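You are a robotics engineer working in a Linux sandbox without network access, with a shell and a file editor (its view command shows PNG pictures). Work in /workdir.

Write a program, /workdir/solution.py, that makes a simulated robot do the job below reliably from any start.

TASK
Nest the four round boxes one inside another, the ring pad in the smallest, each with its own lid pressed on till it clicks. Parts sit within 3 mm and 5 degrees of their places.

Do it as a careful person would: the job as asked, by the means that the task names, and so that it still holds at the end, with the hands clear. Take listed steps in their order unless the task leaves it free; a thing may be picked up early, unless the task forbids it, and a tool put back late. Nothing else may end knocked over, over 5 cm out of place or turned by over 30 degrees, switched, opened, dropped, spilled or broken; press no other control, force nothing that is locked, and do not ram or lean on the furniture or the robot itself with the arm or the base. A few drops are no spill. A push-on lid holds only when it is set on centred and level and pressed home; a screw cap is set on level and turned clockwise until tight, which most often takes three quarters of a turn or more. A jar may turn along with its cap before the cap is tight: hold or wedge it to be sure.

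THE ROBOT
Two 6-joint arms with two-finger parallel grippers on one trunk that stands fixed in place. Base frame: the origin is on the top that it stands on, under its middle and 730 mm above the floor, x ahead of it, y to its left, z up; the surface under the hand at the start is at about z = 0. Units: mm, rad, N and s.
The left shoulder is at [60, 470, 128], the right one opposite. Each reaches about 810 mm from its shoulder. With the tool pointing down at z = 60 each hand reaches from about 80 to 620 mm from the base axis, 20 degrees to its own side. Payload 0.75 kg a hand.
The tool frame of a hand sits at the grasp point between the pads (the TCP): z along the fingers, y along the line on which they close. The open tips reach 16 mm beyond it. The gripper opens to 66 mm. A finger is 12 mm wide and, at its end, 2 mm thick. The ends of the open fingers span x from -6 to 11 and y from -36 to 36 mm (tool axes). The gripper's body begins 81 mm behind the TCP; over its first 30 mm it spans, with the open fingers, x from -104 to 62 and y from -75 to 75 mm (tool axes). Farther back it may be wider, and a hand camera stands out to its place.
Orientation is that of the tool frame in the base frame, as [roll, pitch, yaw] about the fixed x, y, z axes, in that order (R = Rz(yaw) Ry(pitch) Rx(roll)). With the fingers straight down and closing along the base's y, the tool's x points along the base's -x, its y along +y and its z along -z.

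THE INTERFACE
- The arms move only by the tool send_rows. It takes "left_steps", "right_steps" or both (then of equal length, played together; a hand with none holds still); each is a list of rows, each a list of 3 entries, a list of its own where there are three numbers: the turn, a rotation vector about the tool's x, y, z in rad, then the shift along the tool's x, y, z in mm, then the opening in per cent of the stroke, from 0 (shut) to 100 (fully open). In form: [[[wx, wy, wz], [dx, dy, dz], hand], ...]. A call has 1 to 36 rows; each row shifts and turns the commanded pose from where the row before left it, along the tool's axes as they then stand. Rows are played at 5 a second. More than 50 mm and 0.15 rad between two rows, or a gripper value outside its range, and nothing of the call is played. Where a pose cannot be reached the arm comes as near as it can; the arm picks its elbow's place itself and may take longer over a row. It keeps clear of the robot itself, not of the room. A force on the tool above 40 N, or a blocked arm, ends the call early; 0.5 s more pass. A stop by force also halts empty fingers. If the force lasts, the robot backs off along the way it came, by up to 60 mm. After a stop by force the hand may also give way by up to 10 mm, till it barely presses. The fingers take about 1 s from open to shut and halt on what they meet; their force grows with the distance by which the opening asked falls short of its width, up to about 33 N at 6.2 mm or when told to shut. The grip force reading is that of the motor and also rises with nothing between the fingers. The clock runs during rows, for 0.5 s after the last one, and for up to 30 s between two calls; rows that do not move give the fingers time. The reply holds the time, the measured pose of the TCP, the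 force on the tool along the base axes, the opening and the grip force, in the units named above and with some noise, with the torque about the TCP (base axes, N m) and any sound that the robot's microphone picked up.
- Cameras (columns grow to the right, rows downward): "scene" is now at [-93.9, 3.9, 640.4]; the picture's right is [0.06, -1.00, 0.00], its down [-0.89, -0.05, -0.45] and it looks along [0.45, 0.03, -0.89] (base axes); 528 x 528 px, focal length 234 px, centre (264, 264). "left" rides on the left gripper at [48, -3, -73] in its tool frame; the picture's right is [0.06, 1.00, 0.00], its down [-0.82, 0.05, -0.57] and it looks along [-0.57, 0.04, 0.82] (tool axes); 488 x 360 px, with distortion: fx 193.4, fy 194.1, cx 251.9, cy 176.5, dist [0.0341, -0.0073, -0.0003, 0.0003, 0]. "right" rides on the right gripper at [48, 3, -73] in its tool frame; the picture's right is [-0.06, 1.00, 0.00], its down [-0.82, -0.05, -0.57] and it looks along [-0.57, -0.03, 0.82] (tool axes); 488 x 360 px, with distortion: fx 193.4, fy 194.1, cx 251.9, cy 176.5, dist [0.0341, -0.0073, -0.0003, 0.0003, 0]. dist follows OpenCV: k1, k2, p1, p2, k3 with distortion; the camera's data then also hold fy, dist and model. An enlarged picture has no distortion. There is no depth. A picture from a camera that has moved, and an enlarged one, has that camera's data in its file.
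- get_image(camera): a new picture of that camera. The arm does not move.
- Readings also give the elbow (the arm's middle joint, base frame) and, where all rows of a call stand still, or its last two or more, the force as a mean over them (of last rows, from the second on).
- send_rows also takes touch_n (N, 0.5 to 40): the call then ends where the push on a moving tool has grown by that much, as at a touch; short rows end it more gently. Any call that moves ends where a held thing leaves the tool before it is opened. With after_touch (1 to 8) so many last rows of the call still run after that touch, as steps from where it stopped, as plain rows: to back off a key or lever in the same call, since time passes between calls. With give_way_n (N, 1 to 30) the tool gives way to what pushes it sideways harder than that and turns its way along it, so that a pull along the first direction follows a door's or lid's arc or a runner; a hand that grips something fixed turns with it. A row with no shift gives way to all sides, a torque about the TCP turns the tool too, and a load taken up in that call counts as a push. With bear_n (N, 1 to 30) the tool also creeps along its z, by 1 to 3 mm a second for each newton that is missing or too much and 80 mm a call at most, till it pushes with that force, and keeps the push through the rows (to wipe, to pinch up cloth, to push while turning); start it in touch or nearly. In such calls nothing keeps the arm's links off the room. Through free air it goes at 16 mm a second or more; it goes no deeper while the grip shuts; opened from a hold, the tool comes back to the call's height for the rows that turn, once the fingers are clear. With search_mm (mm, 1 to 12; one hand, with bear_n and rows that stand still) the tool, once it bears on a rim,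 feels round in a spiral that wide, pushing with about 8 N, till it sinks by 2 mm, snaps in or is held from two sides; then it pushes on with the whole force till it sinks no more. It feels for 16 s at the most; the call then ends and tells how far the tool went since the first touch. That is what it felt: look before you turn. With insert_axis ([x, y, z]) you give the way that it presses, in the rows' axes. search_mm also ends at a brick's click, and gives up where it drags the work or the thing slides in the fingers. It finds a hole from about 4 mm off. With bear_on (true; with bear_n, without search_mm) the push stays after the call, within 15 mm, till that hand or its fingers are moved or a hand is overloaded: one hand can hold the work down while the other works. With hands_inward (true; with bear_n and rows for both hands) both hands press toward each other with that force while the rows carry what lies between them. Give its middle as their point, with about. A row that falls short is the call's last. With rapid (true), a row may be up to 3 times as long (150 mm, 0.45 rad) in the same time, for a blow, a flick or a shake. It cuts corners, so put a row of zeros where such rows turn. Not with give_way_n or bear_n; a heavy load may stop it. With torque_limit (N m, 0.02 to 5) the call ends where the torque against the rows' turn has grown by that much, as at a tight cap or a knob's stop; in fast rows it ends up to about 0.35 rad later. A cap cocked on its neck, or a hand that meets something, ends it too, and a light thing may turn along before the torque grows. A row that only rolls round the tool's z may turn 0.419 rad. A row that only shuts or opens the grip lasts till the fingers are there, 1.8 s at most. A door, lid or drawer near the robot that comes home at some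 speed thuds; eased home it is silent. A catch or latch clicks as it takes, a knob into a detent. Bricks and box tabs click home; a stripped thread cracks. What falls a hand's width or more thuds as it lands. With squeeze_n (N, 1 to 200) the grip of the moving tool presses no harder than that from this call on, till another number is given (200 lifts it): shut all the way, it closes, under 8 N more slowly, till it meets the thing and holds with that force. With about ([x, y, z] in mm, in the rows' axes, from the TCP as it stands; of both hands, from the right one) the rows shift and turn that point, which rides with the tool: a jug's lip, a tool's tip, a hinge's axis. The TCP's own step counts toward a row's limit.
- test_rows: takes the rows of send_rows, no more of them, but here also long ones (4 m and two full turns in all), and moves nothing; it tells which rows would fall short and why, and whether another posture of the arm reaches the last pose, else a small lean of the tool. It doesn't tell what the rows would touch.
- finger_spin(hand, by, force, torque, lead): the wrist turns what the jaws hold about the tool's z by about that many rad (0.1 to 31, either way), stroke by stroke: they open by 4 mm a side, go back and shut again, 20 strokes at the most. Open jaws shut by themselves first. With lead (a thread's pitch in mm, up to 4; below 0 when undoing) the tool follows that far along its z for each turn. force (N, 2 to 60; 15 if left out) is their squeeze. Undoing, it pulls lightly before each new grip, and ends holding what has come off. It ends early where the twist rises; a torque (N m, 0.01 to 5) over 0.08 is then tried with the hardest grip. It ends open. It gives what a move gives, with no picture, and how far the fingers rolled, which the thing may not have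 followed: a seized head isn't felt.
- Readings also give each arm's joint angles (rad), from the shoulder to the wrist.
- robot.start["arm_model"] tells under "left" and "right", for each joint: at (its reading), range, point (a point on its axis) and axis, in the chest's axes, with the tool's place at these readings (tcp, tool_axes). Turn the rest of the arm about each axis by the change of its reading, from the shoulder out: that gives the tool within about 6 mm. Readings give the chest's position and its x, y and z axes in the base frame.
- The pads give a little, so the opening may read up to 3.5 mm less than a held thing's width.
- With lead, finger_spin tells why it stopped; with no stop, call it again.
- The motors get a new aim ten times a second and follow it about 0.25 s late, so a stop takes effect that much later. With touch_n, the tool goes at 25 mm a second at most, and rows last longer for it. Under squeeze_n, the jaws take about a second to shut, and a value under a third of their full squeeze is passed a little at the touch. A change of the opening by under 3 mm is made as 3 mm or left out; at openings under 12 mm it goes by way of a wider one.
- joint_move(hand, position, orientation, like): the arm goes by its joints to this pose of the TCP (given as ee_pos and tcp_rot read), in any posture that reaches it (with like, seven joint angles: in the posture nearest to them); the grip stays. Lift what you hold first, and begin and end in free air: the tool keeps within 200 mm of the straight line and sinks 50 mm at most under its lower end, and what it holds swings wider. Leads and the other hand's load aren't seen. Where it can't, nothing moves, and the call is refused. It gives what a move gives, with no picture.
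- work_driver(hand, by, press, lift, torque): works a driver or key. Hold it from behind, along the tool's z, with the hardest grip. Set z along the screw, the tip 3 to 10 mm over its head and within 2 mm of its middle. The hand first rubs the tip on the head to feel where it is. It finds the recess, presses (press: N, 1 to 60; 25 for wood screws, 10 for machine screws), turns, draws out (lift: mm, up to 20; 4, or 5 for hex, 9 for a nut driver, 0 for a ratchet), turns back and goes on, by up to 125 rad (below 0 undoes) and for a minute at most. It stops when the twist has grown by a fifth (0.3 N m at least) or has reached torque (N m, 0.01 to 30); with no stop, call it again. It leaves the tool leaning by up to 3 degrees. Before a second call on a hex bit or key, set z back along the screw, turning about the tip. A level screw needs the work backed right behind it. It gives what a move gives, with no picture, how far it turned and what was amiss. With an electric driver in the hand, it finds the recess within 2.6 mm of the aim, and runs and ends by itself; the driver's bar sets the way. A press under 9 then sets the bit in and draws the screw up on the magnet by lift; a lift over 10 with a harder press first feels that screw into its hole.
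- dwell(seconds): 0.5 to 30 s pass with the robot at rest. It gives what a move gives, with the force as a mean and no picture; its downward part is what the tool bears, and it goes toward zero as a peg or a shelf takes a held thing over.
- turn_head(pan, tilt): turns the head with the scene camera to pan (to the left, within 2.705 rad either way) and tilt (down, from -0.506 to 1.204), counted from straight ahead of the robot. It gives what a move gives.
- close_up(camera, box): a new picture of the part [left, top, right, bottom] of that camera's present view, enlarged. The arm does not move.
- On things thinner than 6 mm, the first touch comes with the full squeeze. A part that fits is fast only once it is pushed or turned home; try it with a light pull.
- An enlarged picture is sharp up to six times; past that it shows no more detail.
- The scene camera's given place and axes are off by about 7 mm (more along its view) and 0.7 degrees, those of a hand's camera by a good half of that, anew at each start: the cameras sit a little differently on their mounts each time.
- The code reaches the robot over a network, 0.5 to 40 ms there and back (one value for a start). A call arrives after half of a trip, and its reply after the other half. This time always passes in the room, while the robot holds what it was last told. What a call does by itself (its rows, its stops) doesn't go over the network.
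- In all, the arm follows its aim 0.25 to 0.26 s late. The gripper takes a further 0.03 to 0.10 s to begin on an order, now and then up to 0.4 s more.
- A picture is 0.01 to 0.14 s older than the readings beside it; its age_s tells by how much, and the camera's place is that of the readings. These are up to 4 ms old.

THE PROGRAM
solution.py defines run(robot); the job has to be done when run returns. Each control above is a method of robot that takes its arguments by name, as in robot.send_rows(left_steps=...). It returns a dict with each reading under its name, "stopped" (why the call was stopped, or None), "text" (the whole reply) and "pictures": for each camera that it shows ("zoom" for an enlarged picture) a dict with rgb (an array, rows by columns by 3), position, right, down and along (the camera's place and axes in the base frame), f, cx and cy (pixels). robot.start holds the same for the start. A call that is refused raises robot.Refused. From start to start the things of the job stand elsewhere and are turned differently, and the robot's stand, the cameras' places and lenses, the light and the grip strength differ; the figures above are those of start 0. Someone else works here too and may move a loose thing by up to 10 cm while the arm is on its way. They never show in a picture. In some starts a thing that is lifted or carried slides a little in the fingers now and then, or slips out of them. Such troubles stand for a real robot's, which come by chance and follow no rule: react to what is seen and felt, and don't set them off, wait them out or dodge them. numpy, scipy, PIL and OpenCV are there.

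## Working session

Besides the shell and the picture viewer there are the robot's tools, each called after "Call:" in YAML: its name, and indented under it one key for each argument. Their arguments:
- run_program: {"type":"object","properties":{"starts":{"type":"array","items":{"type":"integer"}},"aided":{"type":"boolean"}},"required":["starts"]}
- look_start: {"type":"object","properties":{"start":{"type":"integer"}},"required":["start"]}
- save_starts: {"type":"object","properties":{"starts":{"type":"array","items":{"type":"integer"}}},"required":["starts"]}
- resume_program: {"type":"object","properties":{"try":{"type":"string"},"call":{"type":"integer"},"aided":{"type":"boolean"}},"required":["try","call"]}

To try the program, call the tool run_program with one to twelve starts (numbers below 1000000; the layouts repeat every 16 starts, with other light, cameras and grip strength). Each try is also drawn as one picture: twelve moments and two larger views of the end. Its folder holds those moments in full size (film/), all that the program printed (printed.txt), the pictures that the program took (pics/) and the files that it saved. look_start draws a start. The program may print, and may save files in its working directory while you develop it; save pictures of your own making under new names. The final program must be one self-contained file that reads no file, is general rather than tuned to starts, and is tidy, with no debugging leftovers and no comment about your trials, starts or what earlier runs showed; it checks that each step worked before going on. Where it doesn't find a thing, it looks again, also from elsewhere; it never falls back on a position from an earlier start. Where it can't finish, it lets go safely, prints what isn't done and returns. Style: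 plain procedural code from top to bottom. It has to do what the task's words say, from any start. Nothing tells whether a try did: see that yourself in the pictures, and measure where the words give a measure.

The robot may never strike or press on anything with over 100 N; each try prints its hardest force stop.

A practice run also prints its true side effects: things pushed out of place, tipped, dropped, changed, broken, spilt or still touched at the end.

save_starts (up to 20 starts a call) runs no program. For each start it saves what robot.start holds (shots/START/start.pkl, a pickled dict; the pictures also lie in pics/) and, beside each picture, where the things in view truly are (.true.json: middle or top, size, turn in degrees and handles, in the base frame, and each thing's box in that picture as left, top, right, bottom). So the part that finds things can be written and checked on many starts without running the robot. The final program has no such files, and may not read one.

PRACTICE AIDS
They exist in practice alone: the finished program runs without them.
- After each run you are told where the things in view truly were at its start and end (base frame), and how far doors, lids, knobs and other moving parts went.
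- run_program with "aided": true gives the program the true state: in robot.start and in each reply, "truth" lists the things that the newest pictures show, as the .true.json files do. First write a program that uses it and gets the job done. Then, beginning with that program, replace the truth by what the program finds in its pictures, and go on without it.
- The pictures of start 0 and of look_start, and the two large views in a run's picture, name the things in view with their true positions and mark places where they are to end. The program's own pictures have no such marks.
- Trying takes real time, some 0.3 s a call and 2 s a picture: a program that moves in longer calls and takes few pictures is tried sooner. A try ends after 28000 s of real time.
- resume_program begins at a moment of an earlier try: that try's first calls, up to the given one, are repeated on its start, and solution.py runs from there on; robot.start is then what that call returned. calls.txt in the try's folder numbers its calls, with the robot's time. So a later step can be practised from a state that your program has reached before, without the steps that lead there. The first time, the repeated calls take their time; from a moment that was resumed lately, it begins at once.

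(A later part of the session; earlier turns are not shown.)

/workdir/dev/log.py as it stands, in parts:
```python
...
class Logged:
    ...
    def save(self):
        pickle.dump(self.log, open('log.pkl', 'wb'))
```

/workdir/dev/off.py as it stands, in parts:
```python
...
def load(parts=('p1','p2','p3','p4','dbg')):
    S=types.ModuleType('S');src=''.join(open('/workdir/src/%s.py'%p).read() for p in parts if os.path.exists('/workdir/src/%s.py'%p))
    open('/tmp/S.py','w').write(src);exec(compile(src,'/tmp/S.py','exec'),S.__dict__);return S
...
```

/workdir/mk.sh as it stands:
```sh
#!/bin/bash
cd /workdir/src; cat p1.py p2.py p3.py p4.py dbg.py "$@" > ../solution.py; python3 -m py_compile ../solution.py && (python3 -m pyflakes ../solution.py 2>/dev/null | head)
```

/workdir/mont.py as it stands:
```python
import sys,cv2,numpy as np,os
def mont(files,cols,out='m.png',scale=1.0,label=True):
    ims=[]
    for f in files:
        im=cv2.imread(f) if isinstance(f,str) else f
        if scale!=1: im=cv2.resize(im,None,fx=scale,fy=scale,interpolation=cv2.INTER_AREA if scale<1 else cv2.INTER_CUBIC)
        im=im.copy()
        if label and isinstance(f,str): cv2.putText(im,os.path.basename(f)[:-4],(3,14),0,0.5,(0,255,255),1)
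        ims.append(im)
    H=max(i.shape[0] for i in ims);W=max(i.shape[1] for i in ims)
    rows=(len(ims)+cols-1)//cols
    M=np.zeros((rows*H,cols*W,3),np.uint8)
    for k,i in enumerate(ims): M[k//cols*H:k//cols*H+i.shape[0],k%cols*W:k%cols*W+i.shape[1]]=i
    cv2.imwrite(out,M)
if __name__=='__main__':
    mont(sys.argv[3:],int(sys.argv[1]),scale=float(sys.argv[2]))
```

View /tmp/m.png

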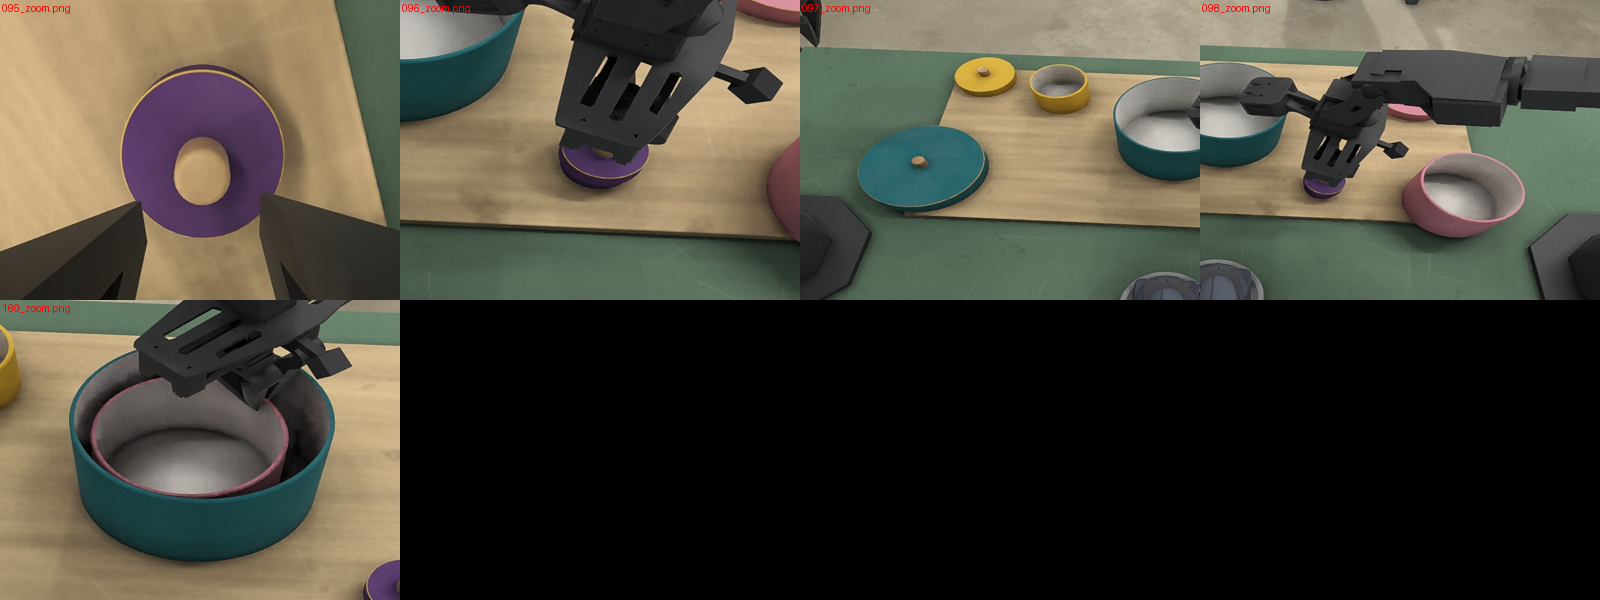

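```bash
cd /workdir && python3 - <<'EOF'
from PIL import Image,ImageDraw
import glob,sys,json,numpy as np
d='/workdir/runs/048_start70005/'
calls=[l.split() for l in open(d+'calls.txt')]
pc=[c for c in calls if c[3] in('get_image','close_up')]
fs=[f for f in sorted(glob.glob(d+'pics/*.png'),key=lambda f:int(f.split('/')[-1].split('_')[0])) if not f.split('/')[-1].startswith('000')]
print(len(pc),len(fs))
sel=[(c,f) for c,f in zip(pc,fs) if 92<=int(c[0])<=99 or 168<=int(c[0])<=169]
M=Image.new('RGB',(1952,400*((len(sel)+3)//4)))
for k,(c,f) in enumerate(sel):
    im=Image.open(f).convert('RGB'); im=im.resize((488,360) if im.size[0]==488 else (400,400)); ImageDraw.Draw(im).text((2,2),c[0]+' '+f.split('/')[-1],fill=(255,0,0)); M.paste(im,(488*(k%4),400*(k//4)))
M.save('/tmp/m.png')
EOF
```

```text
200 200
```

View /tmp/m.png

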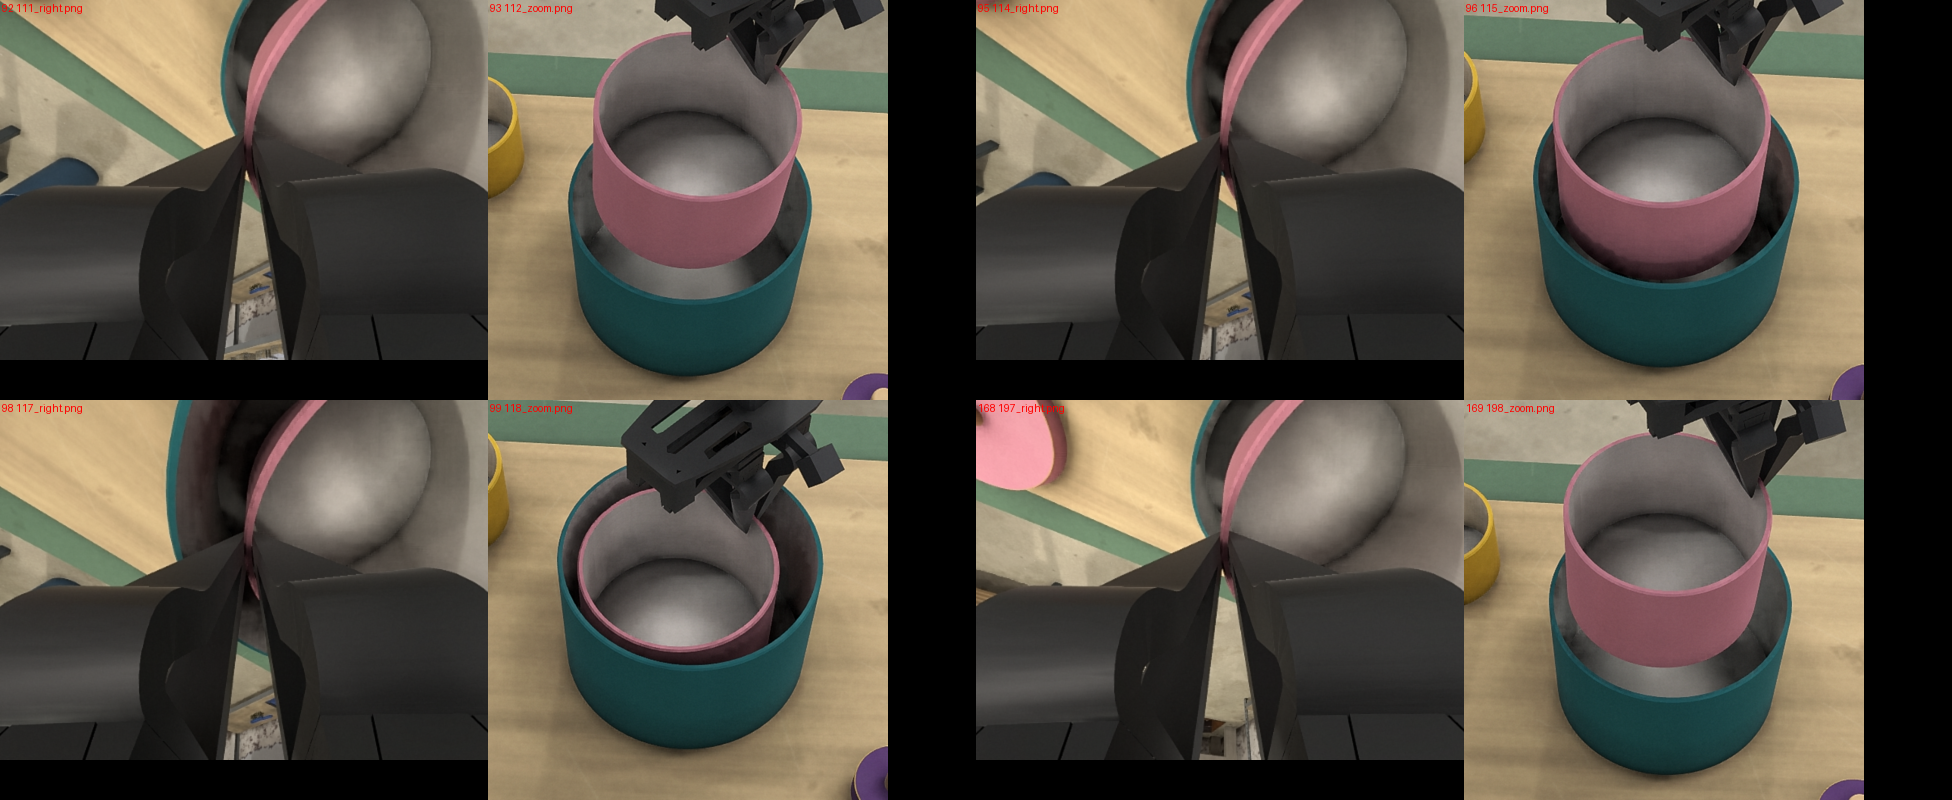

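```bash
cd /workdir && ./mk.sh && cat dev/replay.py && cat dev/off.py | head -80
```

```text
"""replay.py RUN t0 t1 [own] : rerun a try's program on its logged replies and draw the fits between two times"""
from off import *
d=glob.glob('/workdir/runs/'+sys.argv[1]+'*')[0];t0,t1=float(sys.argv[2]),float(sys.argv[3])
src=open('/workdir/solution.py' if 'own' in sys.argv else d+'/solution.py').read()
S=types.ModuleType('S');open('/tmp/S.py','w').write(src);exec(compile(src,'/tmp/S.py','exec'),S.__dict__)
L=loadlog(d);k=[0]
class Done(BaseException): pass
def call(name):
    def f(**kw):
        k[0]+=1
        if k[0]>=len(L) or L[k[0]]['r'].get('time',0)>t1+.5: raise Done
        e=L[k[0]];assert e['call']==name,(k[0],name,e['call'])
        r=dict(e['r']);r['pictures']={c:pic(d,k[0],c) for c in e['r']['pictures']} if name in('get_image','close_up') else {}
        return r
    return f
robot=types.SimpleNamespace(start=start_of(d,L),Refused=KeyError,**{n:call(n) for n in ('send_rows','test_rows','get_image','close_up','joint_move','dwell','turn_head')})
ims=[]
def draw(world,views,parts,found,step):
    if S.CLOCK[0]>=t0-.5:
        for v in views:
            im=overlay(S,world,v,found,step,k=1.3 if v.eye.name!='scene' else .9);cv2.putText(im,'%.0f'%S.CLOCK[0],(5,20),0,.6,(0,255,255),2)
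            c=np.zeros((476,636,3),np.uint8);c[:im.shape[0],:im.shape[1]]=im[:476,:636];ims.append(c)
S.DRAW[0]=draw;S.save_logs=lambda r:None;S.checkpoint=lambda w,n:None
os.chdir('/tmp')
try: S.run(robot)
except Done: pass
except AssertionError as e: print("diverged",e)
print('\n'.join(l[:200] for l in S.TRACE if float(l[:5])>=t0-.5 and 'move' not in l))
ims=ims[:6]
while len(ims)%2: ims.append(ims[0]*0)
cv2.imwrite('/tmp/m.png',np.vstack([np.hstack(ims[i:i+2]) for i in range(0,len(ims),2)]))
"""offline helpers: load the program and feed it logged pictures"""
import sys,types,glob,os,pickle,json,cv2,numpy as np
sys.path.insert(0,'/workdir');sys.path.insert(0,'/workdir/dev')
from mont import mont
from util import loadlog,pic,tname
def load(parts=('p1','p2','p3','p4','dbg')):
    S=types.ModuleType('S');src=''.join(open('/workdir/src/%s.py'%p).read() for p in parts if os.path.exists('/workdir/src/%s.py'%p))
    open('/tmp/S.py','w').write(src);exec(compile(src,'/tmp/S.py','exec'),S.__dict__);return S
def start_of(d,L):
    st=dict(L[0]['r']);st['pictures']={c:pic(d,0,c) for c in ('scene','left','right')};return st
def overlay(S,world,view,found=(),step=None,k=1.5):
    im=np.clip(view.rgb,0,255);im=im*(1-.35*view.hidden[...,None])+view.hidden[...,None]*[40,0,0]
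    im=cv2.resize(im.astype(np.uint8)[:,:,::-1],None,fx=k,fy=k,interpolation=cv2.INTER_CUBIC)
    for p in S.known_parts(world):
        for x in S.project(view,S.outline(p,view.eye)[0]):
            if abs(x).max()<3000: cv2.circle(im,tuple(np.round((x+.5)*k-.5).astype(int)),0,(255,255,255),-1)
    for e in found:
        if e.view is view:
            for x,n,o,r in zip(e.pixels,e.normal,e.offset,e.offset-e.motion@step):
                cv2.circle(im,tuple(np.round((x+n*o+.5)*k-.5).astype(int)),1,(0,255,0) if abs(r)<.9 else (0,0,255),-1)
    return im
```

Call:
save_starts:
  starts: [73004,70005,61003,61004,61005,61006,61007,61008,61009,61010,61011,61012,61013,61014,61015,61016,61017,61018,61019,61020]

```text
shots/73004: start.pkl, pics/000_scene.true.json, pics/000_right.true.json, pics/000_left.true.json
shots/70005: start.pkl, pics/000_scene.true.json, pics/000_right.true.json, pics/000_left.true.json
shots/61003: start.pkl, pics/000_scene.true.json, pics/000_right.true.json, pics/000_left.true.json
shots/61004: start.pkl, pics/000_scene.true.json, pics/000_right.true.json, pics/000_left.true.json
shots/61005: start.pkl, pics/000_scene.true.json, pics/000_right.true.json, pics/000_left.true.json
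shots/61006: start.pkl, pics/000_scene.true.json, pics/000_right.true.json, pics/000_left.true.json
shots/61007: start.pkl, pics/000_scene.true.json, pics/000_right.true.json, pics/000_left.true.json
shots/61008: start.pkl, pics/000_scene.true.json, pics/000_right.true.json, pics/000_left.true.json
shots/61009: start.pkl, pics/000_scene.true.json, pics/000_right.true.json, pics/000_left.true.json
shots/61010: start.pkl, pics/000_scene.true.json, pics/000_right.true.json, pics/000_left.true.json
shots/61011: start.pkl, pics/000_scene.true.json, pics/000_right.true.json, pics/000_left.true.json
shots/61012: start.pkl, pics/000_scene.true.json, pics/000_right.true.json, pics/000_left.true.json
shots/61013: start.pkl, pics/000_scene.true.json, pics/000_right.true.json, pics/000_left.true.json
shots/61014: start.pkl, pics/000_scene.true.json, pics/000_right.true.json, pics/000_left.true.json
shots/61015: start.pkl, pics/000_scene.true.json, pics/000_right.true.json, pics/000_left.true.json
shots/61016: start.pkl, pics/000_scene.true.json, pics/000_right.true.json, pics/000_left.true.json
shots/61017: start.pkl, pics/000_scene.true.json, pics/000_right.true.json, pics/000_left.true.json
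shots/61018: start.pkl, pics/000_scene.true.json, pics/000_right.true.json, pics/000_left.true.json
shots/61019: start.pkl, pics/000_scene.true.json, pics/000_right.true.json, pics/000_left.true.json
shots/61020: start.pkl, pics/000_scene.true.json, pics/000_right.true.json, pics/000_left.true.json
```

Call:
run_program:
  starts: [70005]
  aided: true

```text
start 70005: the program ran to its end; ended at 609 s after 396 calls; force stops 0; side effects: none; picture: runs/050_start70005/film.png
truly, at the start (base frame, mm): pink round box middle [170.0, -280.0, 45.0], turned -28.0 degrees; yellow round box middle [390.0, 170.0, 34.0], turned -90.0 degrees; purple round box middle [190.0, -120.0, 22.0], turned -90.0 degrees; ring pad middle [147.0, -23.0, 20.0], turned 41.0 degrees; teal round lid middle [219.0, 325.0, 28.0], turned 31.0 degrees; pink round lid middle [392.0, -256.0, 26.0], turned -48.0 degrees; yellow round lid middle [426.0, 288.0, 25.0], turned 28.0 degrees; purple round lid middle [405.0, -105.0, 23.0], turned -90.0 degrees; teal round box middle [295.0, 5.0, 57.0], turned -90.0 degrees; round box board middle [295.0, 5.0, 5.0], turned 90.0 degrees
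truly, at the end (base frame, mm): teal round lid middle [295.0, 6.0, 103.0], turned 10.0 degrees
Setback: the teal box is not where it should be
```

```bash
cd /workdir && grep -E "fit|TROUBLE|STEP|MISSED|tips|TIP" runs/050_start70005/trace.txt | cut -c1-130 | awk '$1<175' | cut -c1-120 | tail -62
```

```text
    7    fit scene f711 
    7    fit scene f711 teb:181/181
    7    fit scene f711 teb:183/183
    7    fit scene f711 teb:182/182
    7    fit scene f711 teb:181/181
    7    fit scene f711 pib:236/264
    7    fit scene f711 pib:238/264
    7    fit scene f711 yeb:214/217
    7    fit scene f711 yeb:193/213
    7    fit scene f711 pub:261/264
    7    fit scene f711 pub:241/262
    7    fit scene f711 tel:152/171
    7    fit scene f711 tel:152/171
    7    fit scene f711 tel:151/171
    7    fit scene f711 tel:152/171
    7    fit scene f711 pil:160/177
    7    fit scene f711 pil:160/177
    7    fit scene f711 yel:166/180
    7    fit scene f711 yel:166/180
    7    fit scene f711 pul:142/185
    7    fit scene f711 pul:143/185
    7    fit scene f711 grp:224/262
    7    fit scene f711 grp:216/257
    7    fit scene f711 grp:214/254
    7    fit scene f711 grp:236/264
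   16    fit left f193 teb:0/74 yeb:74/84 tel:35/48 pil:40/68 yel:121/127 grp:91/144
   16    fit left f193 yeb:74/84 tel:35/48 pil:40/68 yel:121/127 grp:92/144
   20    fit left f193 teb:13/90 pib:117/153 yeb:104/106 pub:96/140 pil:86/146
   20    fit left f193 pib:114/153 yeb:104/107 pub:93/140 pil:87/147
   30    fit right f193 teb:19/94 yeb:43/94 pub:138/158 tel:143/174 pil:67/71 yel:70/87 pul:50/79 grp:119/143
   30    fit right f193 yeb:43/94 pub:138/158 tel:143/174 pil:66/71 yel:70/87 pul:50/79 grp:120/143
   34    fit right f193 teb:13/94 yeb:37/99 pub:97/100 pil:100/110 yel:37/38 pul:65/100 grp:94/106
   34    fit right f193 yeb:36/98 pub:96/100 pil:100/110 yel:37/38 pul:68/100 grp:94/106
   34    fit scene f726 teb:157/166 pib:248/265 yeb:223/225 pub:241/264 tel:152/171 pil:24/31 yel:167/180 grp:205/226
   34 STEP the ring pad in the purple box 0
   39    fit right f488 teb:0/4 grp:132/134
   42    fit right f488 teb:0/3 grp:137/138
   49    fit right f464 teb:2/7 pub:109/109 grp:102/105
   55    fit right f472 teb:14/34 pib:32/33 pub:213/213 grp:91/104
   57    fit right f476 teb:12/23 pib:29/30 pub:163/163 grp:101/104
   60    fit right f486 teb:12/16 pib:26/26 pub:138/138 grp:105/106
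   68    fit right f485 teb:15/21 pib:26/26 pub:317/319
   83    fit scene f726 teb:115/117 pib:251/265 yeb:213/216 pub:44/44 tel:152/171 yel:167/180 pul:24/24
   83 STEP the lid on the purple box 0
   89    fit right f488 teb:0/9 pul:96/144
   91    fit right f486 pul:92/128
  101    fit right f424 teb:18/129 pil:74/78 pul:185/236
  101    fit right f424 pil:74/78 pul:183/236
  108    fit right f478 teb:16/28 pib:36/36 pub:131/135 pul:73/91
  111    fit right f483 teb:13/18 pib:32/33 pub:71/71 pul:73/86
  113    fit right f488 teb:14/16 pib:29/30 pub:49/49 pul:72/89
  130    fit right f488 teb:20/21 pib:30/30 pul:132/144
  130    fit scene f726 teb:118/119 pib:250/265 yeb:215/218 tel:153/171 yel:167/180 pul:27/27
  130 STEP the pink box in the teal one 0
  135    fit right f351 pib:111/112
  138    fit right f310 pib:56/65
  145    fit right f193 teb:0/3 pib:209/212 tel:0/81 pil:24/24
  145    fit right f193 teb:0/3 pib:209/212 pil:24/24
  152    fit right f193 teb:118/223 pib:211/230 yeb:88/88 tel:0/4 pul:26/26
  155    fit right f193 teb:95/218 pib:214/228 yeb:54/54 pil:0/1 pul:21/25
  159    fit right f193 teb:79/211 pib:156/160 yeb:54/54 tel:0/16 pul:26/36
  162    fit right f193 teb:77/203 pib:145/151 yeb:54/54 tel:0/17 pul:26/36
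```

```bash
cd /workdir && python3 dev/replay.py 050_start70005 158 163 | tail -5; python3 - <<'EOF'
import pickle,glob,sys,numpy as np
sys.path.insert(0,'/workdir/dev')
from off import *
S=load()
import __main__
print(glob.glob('/workdir/runs/050_start70005/cp_*'))
EOF
grep -vE "fit|move|way|cand" runs/050_start70005/trace.txt | head -30 | cut -c1-220
```

```text
  159    pink box 156/160 [303.5   10.87  24.03] axis [-1.  4.] held [ 1.5  56.28 55.51] [-9. -3.]
  159    teal box 79/211 [310.27   6.24   0.28] axis [4. 2.]
  162    fit right f193 teb:77/203 pib:146/151 yeb:54/54 tel:0/17 pul:26/36
  162    pink box 146/151 [303.93  12.45  11.62] axis [ 2. -2.] held [ 1.62 56.18 55.46] [-13.  -5.]
  162    teal box 77/203 [310.25   6.33   0.33] axis [4. 2.]
['/workdir/runs/050_start70005/cp_nest_open_box_pink_0.pkl', '/workdir/runs/050_start70005/cp_close_box_teal_0.pkl', '/workdir/runs/050_start70005/cp_nest_open_box_yellow_0.pkl', '/workdir/runs/050_start70005/cp_centre_closed_box_pink_0.pkl', '/workdir/runs/050_start70005/cp_centre_closed_box_yellow_0.pkl', '/workdir/runs/050_start70005/cp_close_box_purple_0.pkl', '/workdir/runs/050_start70005/cp_nest_open_box_pink_1.pkl', '/workdir/runs/050_start70005/cp_close_box_pink_0.pkl', '/workdir/runs/050_start70005/cp_insert_pad_grey_0.pkl', '/workdir/runs/050_start70005/cp_centre_closed_box_purple_0.pkl', '/workdir/runs/050_start70005/cp_nest_open_box_pink_2.pkl', '/workdir/runs/050_start70005/cp_close_box_yellow_0.pkl']
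    3 tips left 0.006 -0.019 [ 0.81 -0.32 -1.64]
    7 tips right 0.007 0.003 [-7.26  1.51  3.98]
    7    board [ 640. -170.    9.]
    7    dz teal box -1.532 0.001
    7    dz pink box -4.437 0.001
    7    dz yellow box -3.951 0.000
    7    dz purple box -1.203 0.001
    7    dz teal lid -3.384 0.001
    7    dz pink lid -3.346 0.001
    7    dz yellow lid -1.912 0.000
    7    dz purple lid -1.428 0.000
    7    dz grey pad -2.187 0.000
   16    dz yellow box -1.461 0.001
   16    dz teal lid -1.663 0.002
   16    dz pink lid -2.749 0.001
   20    dz pink box -0.718 0.003
   34    board [304.   8.   9.]
   34    dz teal box -8.953 0.001
   34 STEP the ring pad in the purple box 0
   34 CHECKPOINT insert_pad_grey_0 call 19
   34 PICK grey pad right lean 0.000 side 0 bearings 0.831 1.187 cost 1.596
   39    dz grey pad 0.632 0.010
   39    grey pad 132/134 [158.03 -21.74   9.  ] axis [-0. -0.]
   42    grey pad 137/138 [157.97 -21.8    9.  ] axis [-0. -0.]
   46 gap 33.200 of 35.300
   49    grey pad 102/105 [158.3  -22.85  39.18] axis [-5. -9.] held [ 0.39 -0.1  11.62] [ 6. -2.]
   55    grey pad 91/104 [ 201.94 -120.07   69.07] axis [1. 3.] held [ 0.4  -0.13 11.63] [ 7. -2.]
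   55    purple box 213/213 [ 200.88 -119.21    9.  ] axis [-0.  0.]
   57    grey pad 101/104 [ 201.11 -119.08   49.94] axis [-0. -2.] held [ 0.43 -0.13 11.51] [ 8. -2.]
   57    purple box 163/163 [ 200.82 -119.14    9.  ] axis [-0.  0.]
```

View /tmp/m.png

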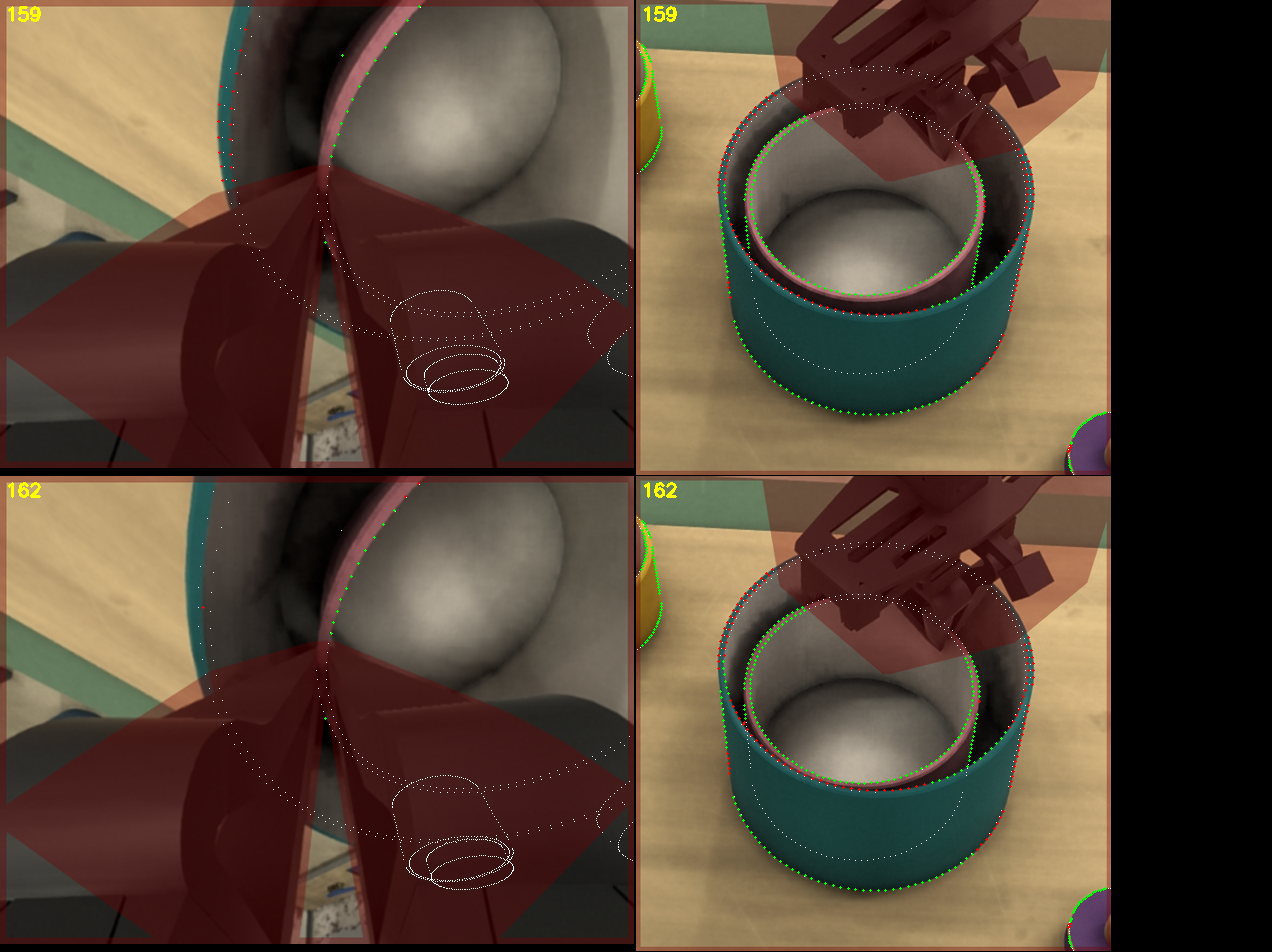

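Call:
save_starts:
  starts: [61021,61022,61023,61024,61025,61026,61027,61028,61029,61030,61031,61032,61033,61034,61035,61036,61037,61038,61039,61040]

```text
shots/61021: start.pkl, pics/000_scene.true.json, pics/000_right.true.json, pics/000_left.true.json
shots/61022: start.pkl, pics/000_scene.true.json, pics/000_right.true.json, pics/000_left.true.json
shots/61023: start.pkl, pics/000_scene.true.json, pics/000_right.true.json, pics/000_left.true.json
shots/61024: start.pkl, pics/000_scene.true.json, pics/000_right.true.json, pics/000_left.true.json
shots/61025: start.pkl, pics/000_scene.true.json, pics/000_right.true.json, pics/000_left.true.json
shots/61026: start.pkl, pics/000_scene.true.json, pics/000_right.true.json, pics/000_left.true.json
shots/61027: start.pkl, pics/000_scene.true.json, pics/000_right.true.json, pics/000_left.true.json
shots/61028: start.pkl, pics/000_scene.true.json, pics/000_right.true.json, pics/000_left.true.json
shots/61029: start.pkl, pics/000_scene.true.json, pics/000_right.true.json, pics/000_left.true.json
shots/61030: start.pkl, pics/000_scene.true.json, pics/000_right.true.json, pics/000_left.true.json
shots/61031: start.pkl, pics/000_scene.true.json, pics/000_right.true.json, pics/000_left.true.json
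shots/61032: start.pkl, pics/000_scene.true.json, pics/000_right.true.json, pics/000_left.true.json
shots/61033: start.pkl, pics/000_scene.true.json, pics/000_right.true.json, pics/000_left.true.json
shots/61034: start.pkl, pics/000_scene.true.json, pics/000_right.true.json, pics/000_left.true.json
shots/61035: start.pkl, pics/000_scene.true.json, pics/000_right.true.json, pics/000_left.true.json
shots/61036: start.pkl, pics/000_scene.true.json, pics/000_right.true.json, pics/000_left.true.json
shots/61037: start.pkl, pics/000_scene.true.json, pics/000_right.true.json, pics/000_left.true.json
shots/61038: start.pkl, pics/000_scene.true.json, pics/000_right.true.json, pics/000_left.true.json
shots/61039: start.pkl, pics/000_scene.true.json, pics/000_right.true.json, pics/000_left.true.json
shots/61040: start.pkl, pics/000_scene.true.json, pics/000_right.true.json, pics/000_left.true.json
```

Call:
save_starts:
  starts: [61041,61042,61043,61044,61045,61046,61047,61048,61049,61050,61051,61052,61053,61054,61055,61056,61057,61058,61059,61060]

```text
shots/61041: start.pkl, pics/000_scene.true.json, pics/000_right.true.json, pics/000_left.true.json
shots/61042: start.pkl, pics/000_scene.true.json, pics/000_right.true.json, pics/000_left.true.json
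shots/61043: start.pkl, pics/000_scene.true.json, pics/000_right.true.json, pics/000_left.true.json
shots/61044: start.pkl, pics/000_scene.true.json, pics/000_right.true.json, pics/000_left.true.json
shots/61045: start.pkl, pics/000_scene.true.json, pics/000_right.true.json, pics/000_left.true.json
shots/61046: start.pkl, pics/000_scene.true.json, pics/000_right.true.json, pics/000_left.true.json
shots/61047: start.pkl, pics/000_scene.true.json, pics/000_right.true.json, pics/000_left.true.json
shots/61048: start.pkl, pics/000_scene.true.json, pics/000_right.true.json, pics/000_left.true.json
shots/61049: start.pkl, pics/000_scene.true.json, pics/000_right.true.json, pics/000_left.true.json
shots/61050: start.pkl, pics/000_scene.true.json, pics/000_right.true.json, pics/000_left.true.json
shots/61051: start.pkl, pics/000_scene.true.json, pics/000_right.true.json, pics/000_left.true.json
shots/61052: start.pkl, pics/000_scene.true.json, pics/000_right.true.json, pics/000_left.true.json
shots/61053: start.pkl, pics/000_scene.true.json, pics/000_right.true.json, pics/000_left.true.json
shots/61054: start.pkl, pics/000_scene.true.json, pics/000_right.true.json, pics/000_left.true.json
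shots/61055: start.pkl, pics/000_scene.true.json, pics/000_right.true.json, pics/000_left.true.json
shots/61056: start.pkl, pics/000_scene.true.json, pics/000_right.true.json, pics/000_left.true.json
shots/61057: start.pkl, pics/000_scene.true.json, pics/000_right.true.json, pics/000_left.true.json
shots/61058: start.pkl, pics/000_scene.true.json, pics/000_right.true.json, pics/000_left.true.json
shots/61059: start.pkl, pics/000_scene.true.json, pics/000_right.true.json, pics/000_left.true.json
shots/61060: start.pkl, pics/000_scene.true.json, pics/000_right.true.json, pics/000_left.true.json
```

Call:
save_starts:
  starts: [61061,61062,61063,61064,61065,61066,61067,61068,61069,61070,61071,61072,61073,61074,61075,61076,61077,61078,61079,61080]

```text
shots/61061: start.pkl, pics/000_scene.true.json, pics/000_right.true.json, pics/000_left.true.json
shots/61062: start.pkl, pics/000_scene.true.json, pics/000_right.true.json, pics/000_left.true.json
shots/61063: start.pkl, pics/000_scene.true.json, pics/000_right.true.json, pics/000_left.true.json
shots/61064: start.pkl, pics/000_scene.true.json, pics/000_right.true.json, pics/000_left.true.json
shots/61065: start.pkl, pics/000_scene.true.json, pics/000_right.true.json, pics/000_left.true.json
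shots/61066: start.pkl, pics/000_scene.true.json, pics/000_right.true.json, pics/000_left.true.json
shots/61067: start.pkl, pics/000_scene.true.json, pics/000_right.true.json, pics/000_left.true.json
shots/61068: start.pkl, pics/000_scene.true.json, pics/000_right.true.json, pics/000_left.true.json
shots/61069: start.pkl, pics/000_scene.true.json, pics/000_right.true.json, pics/000_left.true.json
shots/61070: start.pkl, pics/000_scene.true.json, pics/000_right.true.json, pics/000_left.true.json
shots/61071: start.pkl, pics/000_scene.true.json, pics/000_right.true.json, pics/000_left.true.json
shots/61072: start.pkl, pics/000_scene.true.json, pics/000_right.true.json, pics/000_left.true.json
shots/61073: start.pkl, pics/000_scene.true.json, pics/000_right.true.json, pics/000_left.true.json
shots/61074: start.pkl, pics/000_scene.true.json, pics/000_right.true.json, pics/000_left.true.json
shots/61075: start.pkl, pics/000_scene.true.json, pics/000_right.true.json, pics/000_left.true.json
shots/61076: start.pkl, pics/000_scene.true.json, pics/000_right.true.json, pics/000_left.true.json
shots/61077: start.pkl, pics/000_scene.true.json, pics/000_right.true.json, pics/000_left.true.json
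shots/61078: start.pkl, pics/000_scene.true.json, pics/000_right.true.json, pics/000_left.true.json
shots/61079: start.pkl, pics/000_scene.true.json, pics/000_right.true.json, pics/000_left.true.json
shots/61080: start.pkl, pics/000_scene.true.json, pics/000_right.true.json, pics/000_left.true.json
```

Call:
save_starts:
  starts: [61081,61082,61083,61084,61085,61086,61087,61088,61089,61090,61091,61092,61093,61094,61095,61096,61097,61098,61099,61100]

```text
shots/61081: start.pkl, pics/000_scene.true.json, pics/000_right.true.json, pics/000_left.true.json
shots/61082: start.pkl, pics/000_scene.true.json, pics/000_right.true.json, pics/000_left.true.json
shots/61083: start.pkl, pics/000_scene.true.json, pics/000_right.true.json, pics/000_left.true.json
shots/61084: start.pkl, pics/000_scene.true.json, pics/000_right.true.json, pics/000_left.true.json
shots/61085: start.pkl, pics/000_scene.true.json, pics/000_right.true.json, pics/000_left.true.json
shots/61086: start.pkl, pics/000_scene.true.json, pics/000_right.true.json, pics/000_left.true.json
shots/61087: start.pkl, pics/000_scene.true.json, pics/000_right.true.json, pics/000_left.true.json
shots/61088: start.pkl, pics/000_scene.true.json, pics/000_right.true.json, pics/000_left.true.json
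shots/61089: start.pkl, pics/000_scene.true.json, pics/000_right.true.json, pics/000_left.true.json
shots/61090: start.pkl, pics/000_scene.true.json, pics/000_right.true.json, pics/000_left.true.json
shots/61091: start.pkl, pics/000_scene.true.json, pics/000_right.true.json, pics/000_left.true.json
shots/61092: start.pkl, pics/000_scene.true.json, pics/000_right.true.json, pics/000_left.true.json
shots/61093: start.pkl, pics/000_scene.true.json, pics/000_right.true.json, pics/000_left.true.json
shots/61094: start.pkl, pics/000_scene.true.json, pics/000_right.true.json, pics/000_left.true.json
shots/61095: start.pkl, pics/000_scene.true.json, pics/000_right.true.json, pics/000_left.true.json
shots/61096: start.pkl, pics/000_scene.true.json, pics/000_right.true.json, pics/000_left.true.json
shots/61097: start.pkl, pics/000_scene.true.json, pics/000_right.true.json, pics/000_left.true.json
shots/61098: start.pkl, pics/000_scene.true.json, pics/000_right.true.json, pics/000_left.true.json
shots/61099: start.pkl, pics/000_scene.true.json, pics/000_right.true.json, pics/000_left.true.json
shots/61100: start.pkl, pics/000_scene.true.json, pics/000_right.true.json, pics/000_left.true.json
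```

Call:
save_starts:
  starts: [61101,61102,61103,61104,61105,61106,61107,61108,61109,61110,61111,61112,61113,61114,61115,61116,61117,61118,61119,61120]

```text
shots/61101: start.pkl, pics/000_scene.true.json, pics/000_right.true.json, pics/000_left.true.json
shots/61102: start.pkl, pics/000_scene.true.json, pics/000_right.true.json, pics/000_left.true.json
shots/61103: start.pkl, pics/000_scene.true.json, pics/000_right.true.json, pics/000_left.true.json
shots/61104: start.pkl, pics/000_scene.true.json, pics/000_right.true.json, pics/000_left.true.json
shots/61105: start.pkl, pics/000_scene.true.json, pics/000_right.true.json, pics/000_left.true.json
shots/61106: start.pkl, pics/000_scene.true.json, pics/000_right.true.json, pics/000_left.true.json
shots/61107: start.pkl, pics/000_scene.true.json, pics/000_right.true.json, pics/000_left.true.json
shots/61108: start.pkl, pics/000_scene.true.json, pics/000_right.true.json, pics/000_left.true.json
shots/61109: start.pkl, pics/000_scene.true.json, pics/000_right.true.json, pics/000_left.true.json
shots/61110: start.pkl, pics/000_scene.true.json, pics/000_right.true.json, pics/000_left.true.json
shots/61111: start.pkl, pics/000_scene.true.json, pics/000_right.true.json, pics/000_left.true.json
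shots/61112: start.pkl, pics/000_scene.true.json, pics/000_right.true.json, pics/000_left.true.json
shots/61113: start.pkl, pics/000_scene.true.json, pics/000_right.true.json, pics/000_left.true.json
shots/61114: start.pkl, pics/000_scene.true.json, pics/000_right.true.json, pics/000_left.true.json
shots/61115: start.pkl, pics/000_scene.true.json, pics/000_right.true.json, pics/000_left.true.json
shots/61116: start.pkl, pics/000_scene.true.json, pics/000_right.true.json, pics/000_left.true.json
shots/61117: start.pkl, pics/000_scene.true.json, pics/000_right.true.json, pics/000_left.true.json
shots/61118: start.pkl, pics/000_scene.true.json, pics/000_right.true.json, pics/000_left.true.json
shots/61119: start.pkl, pics/000_scene.true.json, pics/000_right.true.json, pics/000_left.true.json
shots/61120: start.pkl, pics/000_scene.true.json, pics/000_right.true.json, pics/000_left.true.json
```

Call:
save_starts:
  starts: [61121,61122,61123,61124,61125,61126,61127,61128,61129,61130,61131,61132,61133,61134,61135,61136,61137,61138,61139,61140]

```text
shots/61121: start.pkl, pics/000_scene.true.json, pics/000_right.true.json, pics/000_left.true.json
shots/61122: start.pkl, pics/000_scene.true.json, pics/000_right.true.json, pics/000_left.true.json
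shots/61123: start.pkl, pics/000_scene.true.json, pics/000_right.true.json, pics/000_left.true.json
shots/61124: start.pkl, pics/000_scene.true.json, pics/000_right.true.json, pics/000_left.true.json
shots/61125: start.pkl, pics/000_scene.true.json, pics/000_right.true.json, pics/000_left.true.json
shots/61126: start.pkl, pics/000_scene.true.json, pics/000_right.true.json, pics/000_left.true.json
shots/61127: start.pkl, pics/000_scene.true.json, pics/000_right.true.json, pics/000_left.true.json
shots/61128: start.pkl, pics/000_scene.true.json, pics/000_right.true.json, pics/000_left.true.json
shots/61129: start.pkl, pics/000_scene.true.json, pics/000_right.true.json, pics/000_left.true.json
shots/61130: start.pkl, pics/000_scene.true.json, pics/000_right.true.json, pics/000_left.true.json
shots/61131: start.pkl, pics/000_scene.true.json, pics/000_right.true.json, pics/000_left.true.json
shots/61132: start.pkl, pics/000_scene.true.json, pics/000_right.true.json, pics/000_left.true.json
shots/61133: start.pkl, pics/000_scene.true.json, pics/000_right.true.json, pics/000_left.true.json
shots/61134: start.pkl, pics/000_scene.true.json, pics/000_right.true.json, pics/000_left.true.json
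shots/61135: start.pkl, pics/000_scene.true.json, pics/000_right.true.json, pics/000_left.true.json
shots/61136: start.pkl, pics/000_scene.true.json, pics/000_right.true.json, pics/000_left.true.json
shots/61137: start.pkl, pics/000_scene.true.json, pics/000_right.true.json, pics/000_left.true.json
shots/61138: start.pkl, pics/000_scene.true.json, pics/000_right.true.json, pics/000_left.true.json
shots/61139: start.pkl, pics/000_scene.true.json, pics/000_right.true.json, pics/000_left.true.json
shots/61140: start.pkl, pics/000_scene.true.json, pics/000_right.true.json, pics/000_left.true.json
```

Call:
save_starts:
  starts: [61141,61142,61143,61144,61145,61146,61147,61148,61149,61150,61151,61152,61153,61154,61155,61156,61157,61158,61159,61160]

```text
shots/61141: start.pkl, pics/000_scene.true.json, pics/000_right.true.json, pics/000_left.true.json
shots/61142: start.pkl, pics/000_scene.true.json, pics/000_right.true.json, pics/000_left.true.json
shots/61143: start.pkl, pics/000_scene.true.json, pics/000_right.true.json, pics/000_left.true.json
shots/61144: start.pkl, pics/000_scene.true.json, pics/000_right.true.json, pics/000_left.true.json
shots/61145: start.pkl, pics/000_scene.true.json, pics/000_right.true.json, pics/000_left.true.json
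shots/61146: start.pkl, pics/000_scene.true.json, pics/000_right.true.json, pics/000_left.true.json
shots/61147: start.pkl, pics/000_scene.true.json, pics/000_right.true.json, pics/000_left.true.json
shots/61148: start.pkl, pics/000_scene.true.json, pics/000_right.true.json, pics/000_left.true.json
shots/61149: start.pkl, pics/000_scene.true.json, pics/000_right.true.json, pics/000_left.true.json
shots/61150: start.pkl, pics/000_scene.true.json, pics/000_right.true.json, pics/000_left.true.json
shots/61151: start.pkl, pics/000_scene.true.json, pics/000_right.true.json, pics/000_left.true.json
shots/61152: start.pkl, pics/000_scene.true.json, pics/000_right.true.json, pics/000_left.true.json
shots/61153: start.pkl, pics/000_scene.true.json, pics/000_right.true.json, pics/000_left.true.json
shots/61154: start.pkl, pics/000_scene.true.json, pics/000_right.true.json, pics/000_left.true.json
shots/61155: start.pkl, pics/000_scene.true.json, pics/000_right.true.json, pics/000_left.true.json
shots/61156: start.pkl, pics/000_scene.true.json, pics/000_right.true.json, pics/000_left.true.json
shots/61157: start.pkl, pics/000_scene.true.json, pics/000_right.true.json, pics/000_left.true.json
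shots/61158: start.pkl, pics/000_scene.true.json, pics/000_right.true.json, pics/000_left.true.json
shots/61159: start.pkl, pics/000_scene.true.json, pics/000_right.true.json, pics/000_left.true.json
shots/61160: start.pkl, pics/000_scene.true.json, pics/000_right.true.json, pics/000_left.true.json
```

Call:
save_starts:
  starts: [61161,61162,61163,61164,61165,61166,61167,61168,61169,61170,61171,61172,61173,61174,61175,61176,61177,61178,61179,61180]

```text
shots/61161: start.pkl, pics/000_scene.true.json, pics/000_right.true.json, pics/000_left.true.json
shots/61162: start.pkl, pics/000_scene.true.json, pics/000_right.true.json, pics/000_left.true.json
shots/61163: start.pkl, pics/000_scene.true.json, pics/000_right.true.json, pics/000_left.true.json
shots/61164: start.pkl, pics/000_scene.true.json, pics/000_right.true.json, pics/000_left.true.json
shots/61165: start.pkl, pics/000_scene.true.json, pics/000_right.true.json, pics/000_left.true.json
shots/61166: start.pkl, pics/000_scene.true.json, pics/000_right.true.json, pics/000_left.true.json
shots/61167: start.pkl, pics/000_scene.true.json, pics/000_right.true.json, pics/000_left.true.json
shots/61168: start.pkl, pics/000_scene.true.json, pics/000_right.true.json, pics/000_left.true.json
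shots/61169: start.pkl, pics/000_scene.true.json, pics/000_right.true.json, pics/000_left.true.json
shots/61170: start.pkl, pics/000_scene.true.json, pics/000_right.true.json, pics/000_left.true.json
shots/61171: start.pkl, pics/000_scene.true.json, pics/000_right.true.json, pics/000_left.true.json
shots/61172: start.pkl, pics/000_scene.true.json, pics/000_right.true.json, pics/000_left.true.json
shots/61173: start.pkl, pics/000_scene.true.json, pics/000_right.true.json, pics/000_left.true.json
shots/61174: start.pkl, pics/000_scene.true.json, pics/000_right.true.json, pics/000_left.true.json
shots/61175: start.pkl, pics/000_scene.true.json, pics/000_right.true.json, pics/000_left.true.json
shots/61176: start.pkl, pics/000_scene.true.json, pics/000_right.true.json, pics/000_left.true.json
shots/61177: start.pkl, pics/000_scene.true.json, pics/000_right.true.json, pics/000_left.true.json
shots/61178: start.pkl, pics/000_scene.true.json, pics/000_right.true.json, pics/000_left.true.json
shots/61179: start.pkl, pics/000_scene.true.json, pics/000_right.true.json, pics/000_left.true.json
shots/61180: start.pkl, pics/000_scene.true.json, pics/000_right.true.json, pics/000_left.true.json
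```

Call:
save_starts:
  starts: [61181,61182,61183,61184,61185,61186,61187,61188,61189,61190,61191,61192,61193,61194,61195,61196,61197,61198,61199,61200]

```text
shots/61181: start.pkl, pics/000_scene.true.json, pics/000_right.true.json, pics/000_left.true.json
shots/61182: start.pkl, pics/000_scene.true.json, pics/000_right.true.json, pics/000_left.true.json
shots/61183: start.pkl, pics/000_scene.true.json, pics/000_right.true.json, pics/000_left.true.json
shots/61184: start.pkl, pics/000_scene.true.json, pics/000_right.true.json, pics/000_left.true.json
shots/61185: start.pkl, pics/000_scene.true.json, pics/000_right.true.json, pics/000_left.true.json
shots/61186: start.pkl, pics/000_scene.true.json, pics/000_right.true.json, pics/000_left.true.json
shots/61187: start.pkl, pics/000_scene.true.json, pics/000_right.true.json, pics/000_left.true.json
shots/61188: start.pkl, pics/000_scene.true.json, pics/000_right.true.json, pics/000_left.true.json
shots/61189: start.pkl, pics/000_scene.true.json, pics/000_right.true.json, pics/000_left.true.json
shots/61190: start.pkl, pics/000_scene.true.json, pics/000_right.true.json, pics/000_left.true.json
shots/61191: start.pkl, pics/000_scene.true.json, pics/000_right.true.json, pics/000_left.true.json
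shots/61192: start.pkl, pics/000_scene.true.json, pics/000_right.true.json, pics/000_left.true.json
shots/61193: start.pkl, pics/000_scene.true.json, pics/000_right.true.json, pics/000_left.true.json
shots/61194: start.pkl, pics/000_scene.true.json, pics/000_right.true.json, pics/000_left.true.json
shots/61195: start.pkl, pics/000_scene.true.json, pics/000_right.true.json, pics/000_left.true.json
shots/61196: start.pkl, pics/000_scene.true.json, pics/000_right.true.json, pics/000_left.true.json
shots/61197: start.pkl, pics/000_scene.true.json, pics/000_right.true.json, pics/000_left.true.json
shots/61198: start.pkl, pics/000_scene.true.json, pics/000_right.true.json, pics/000_left.true.json
shots/61199: start.pkl, pics/000_scene.true.json, pics/000_right.true.json, pics/000_left.true.json
shots/61200: start.pkl, pics/000_scene.true.json, pics/000_right.true.json, pics/000_left.true.json
```

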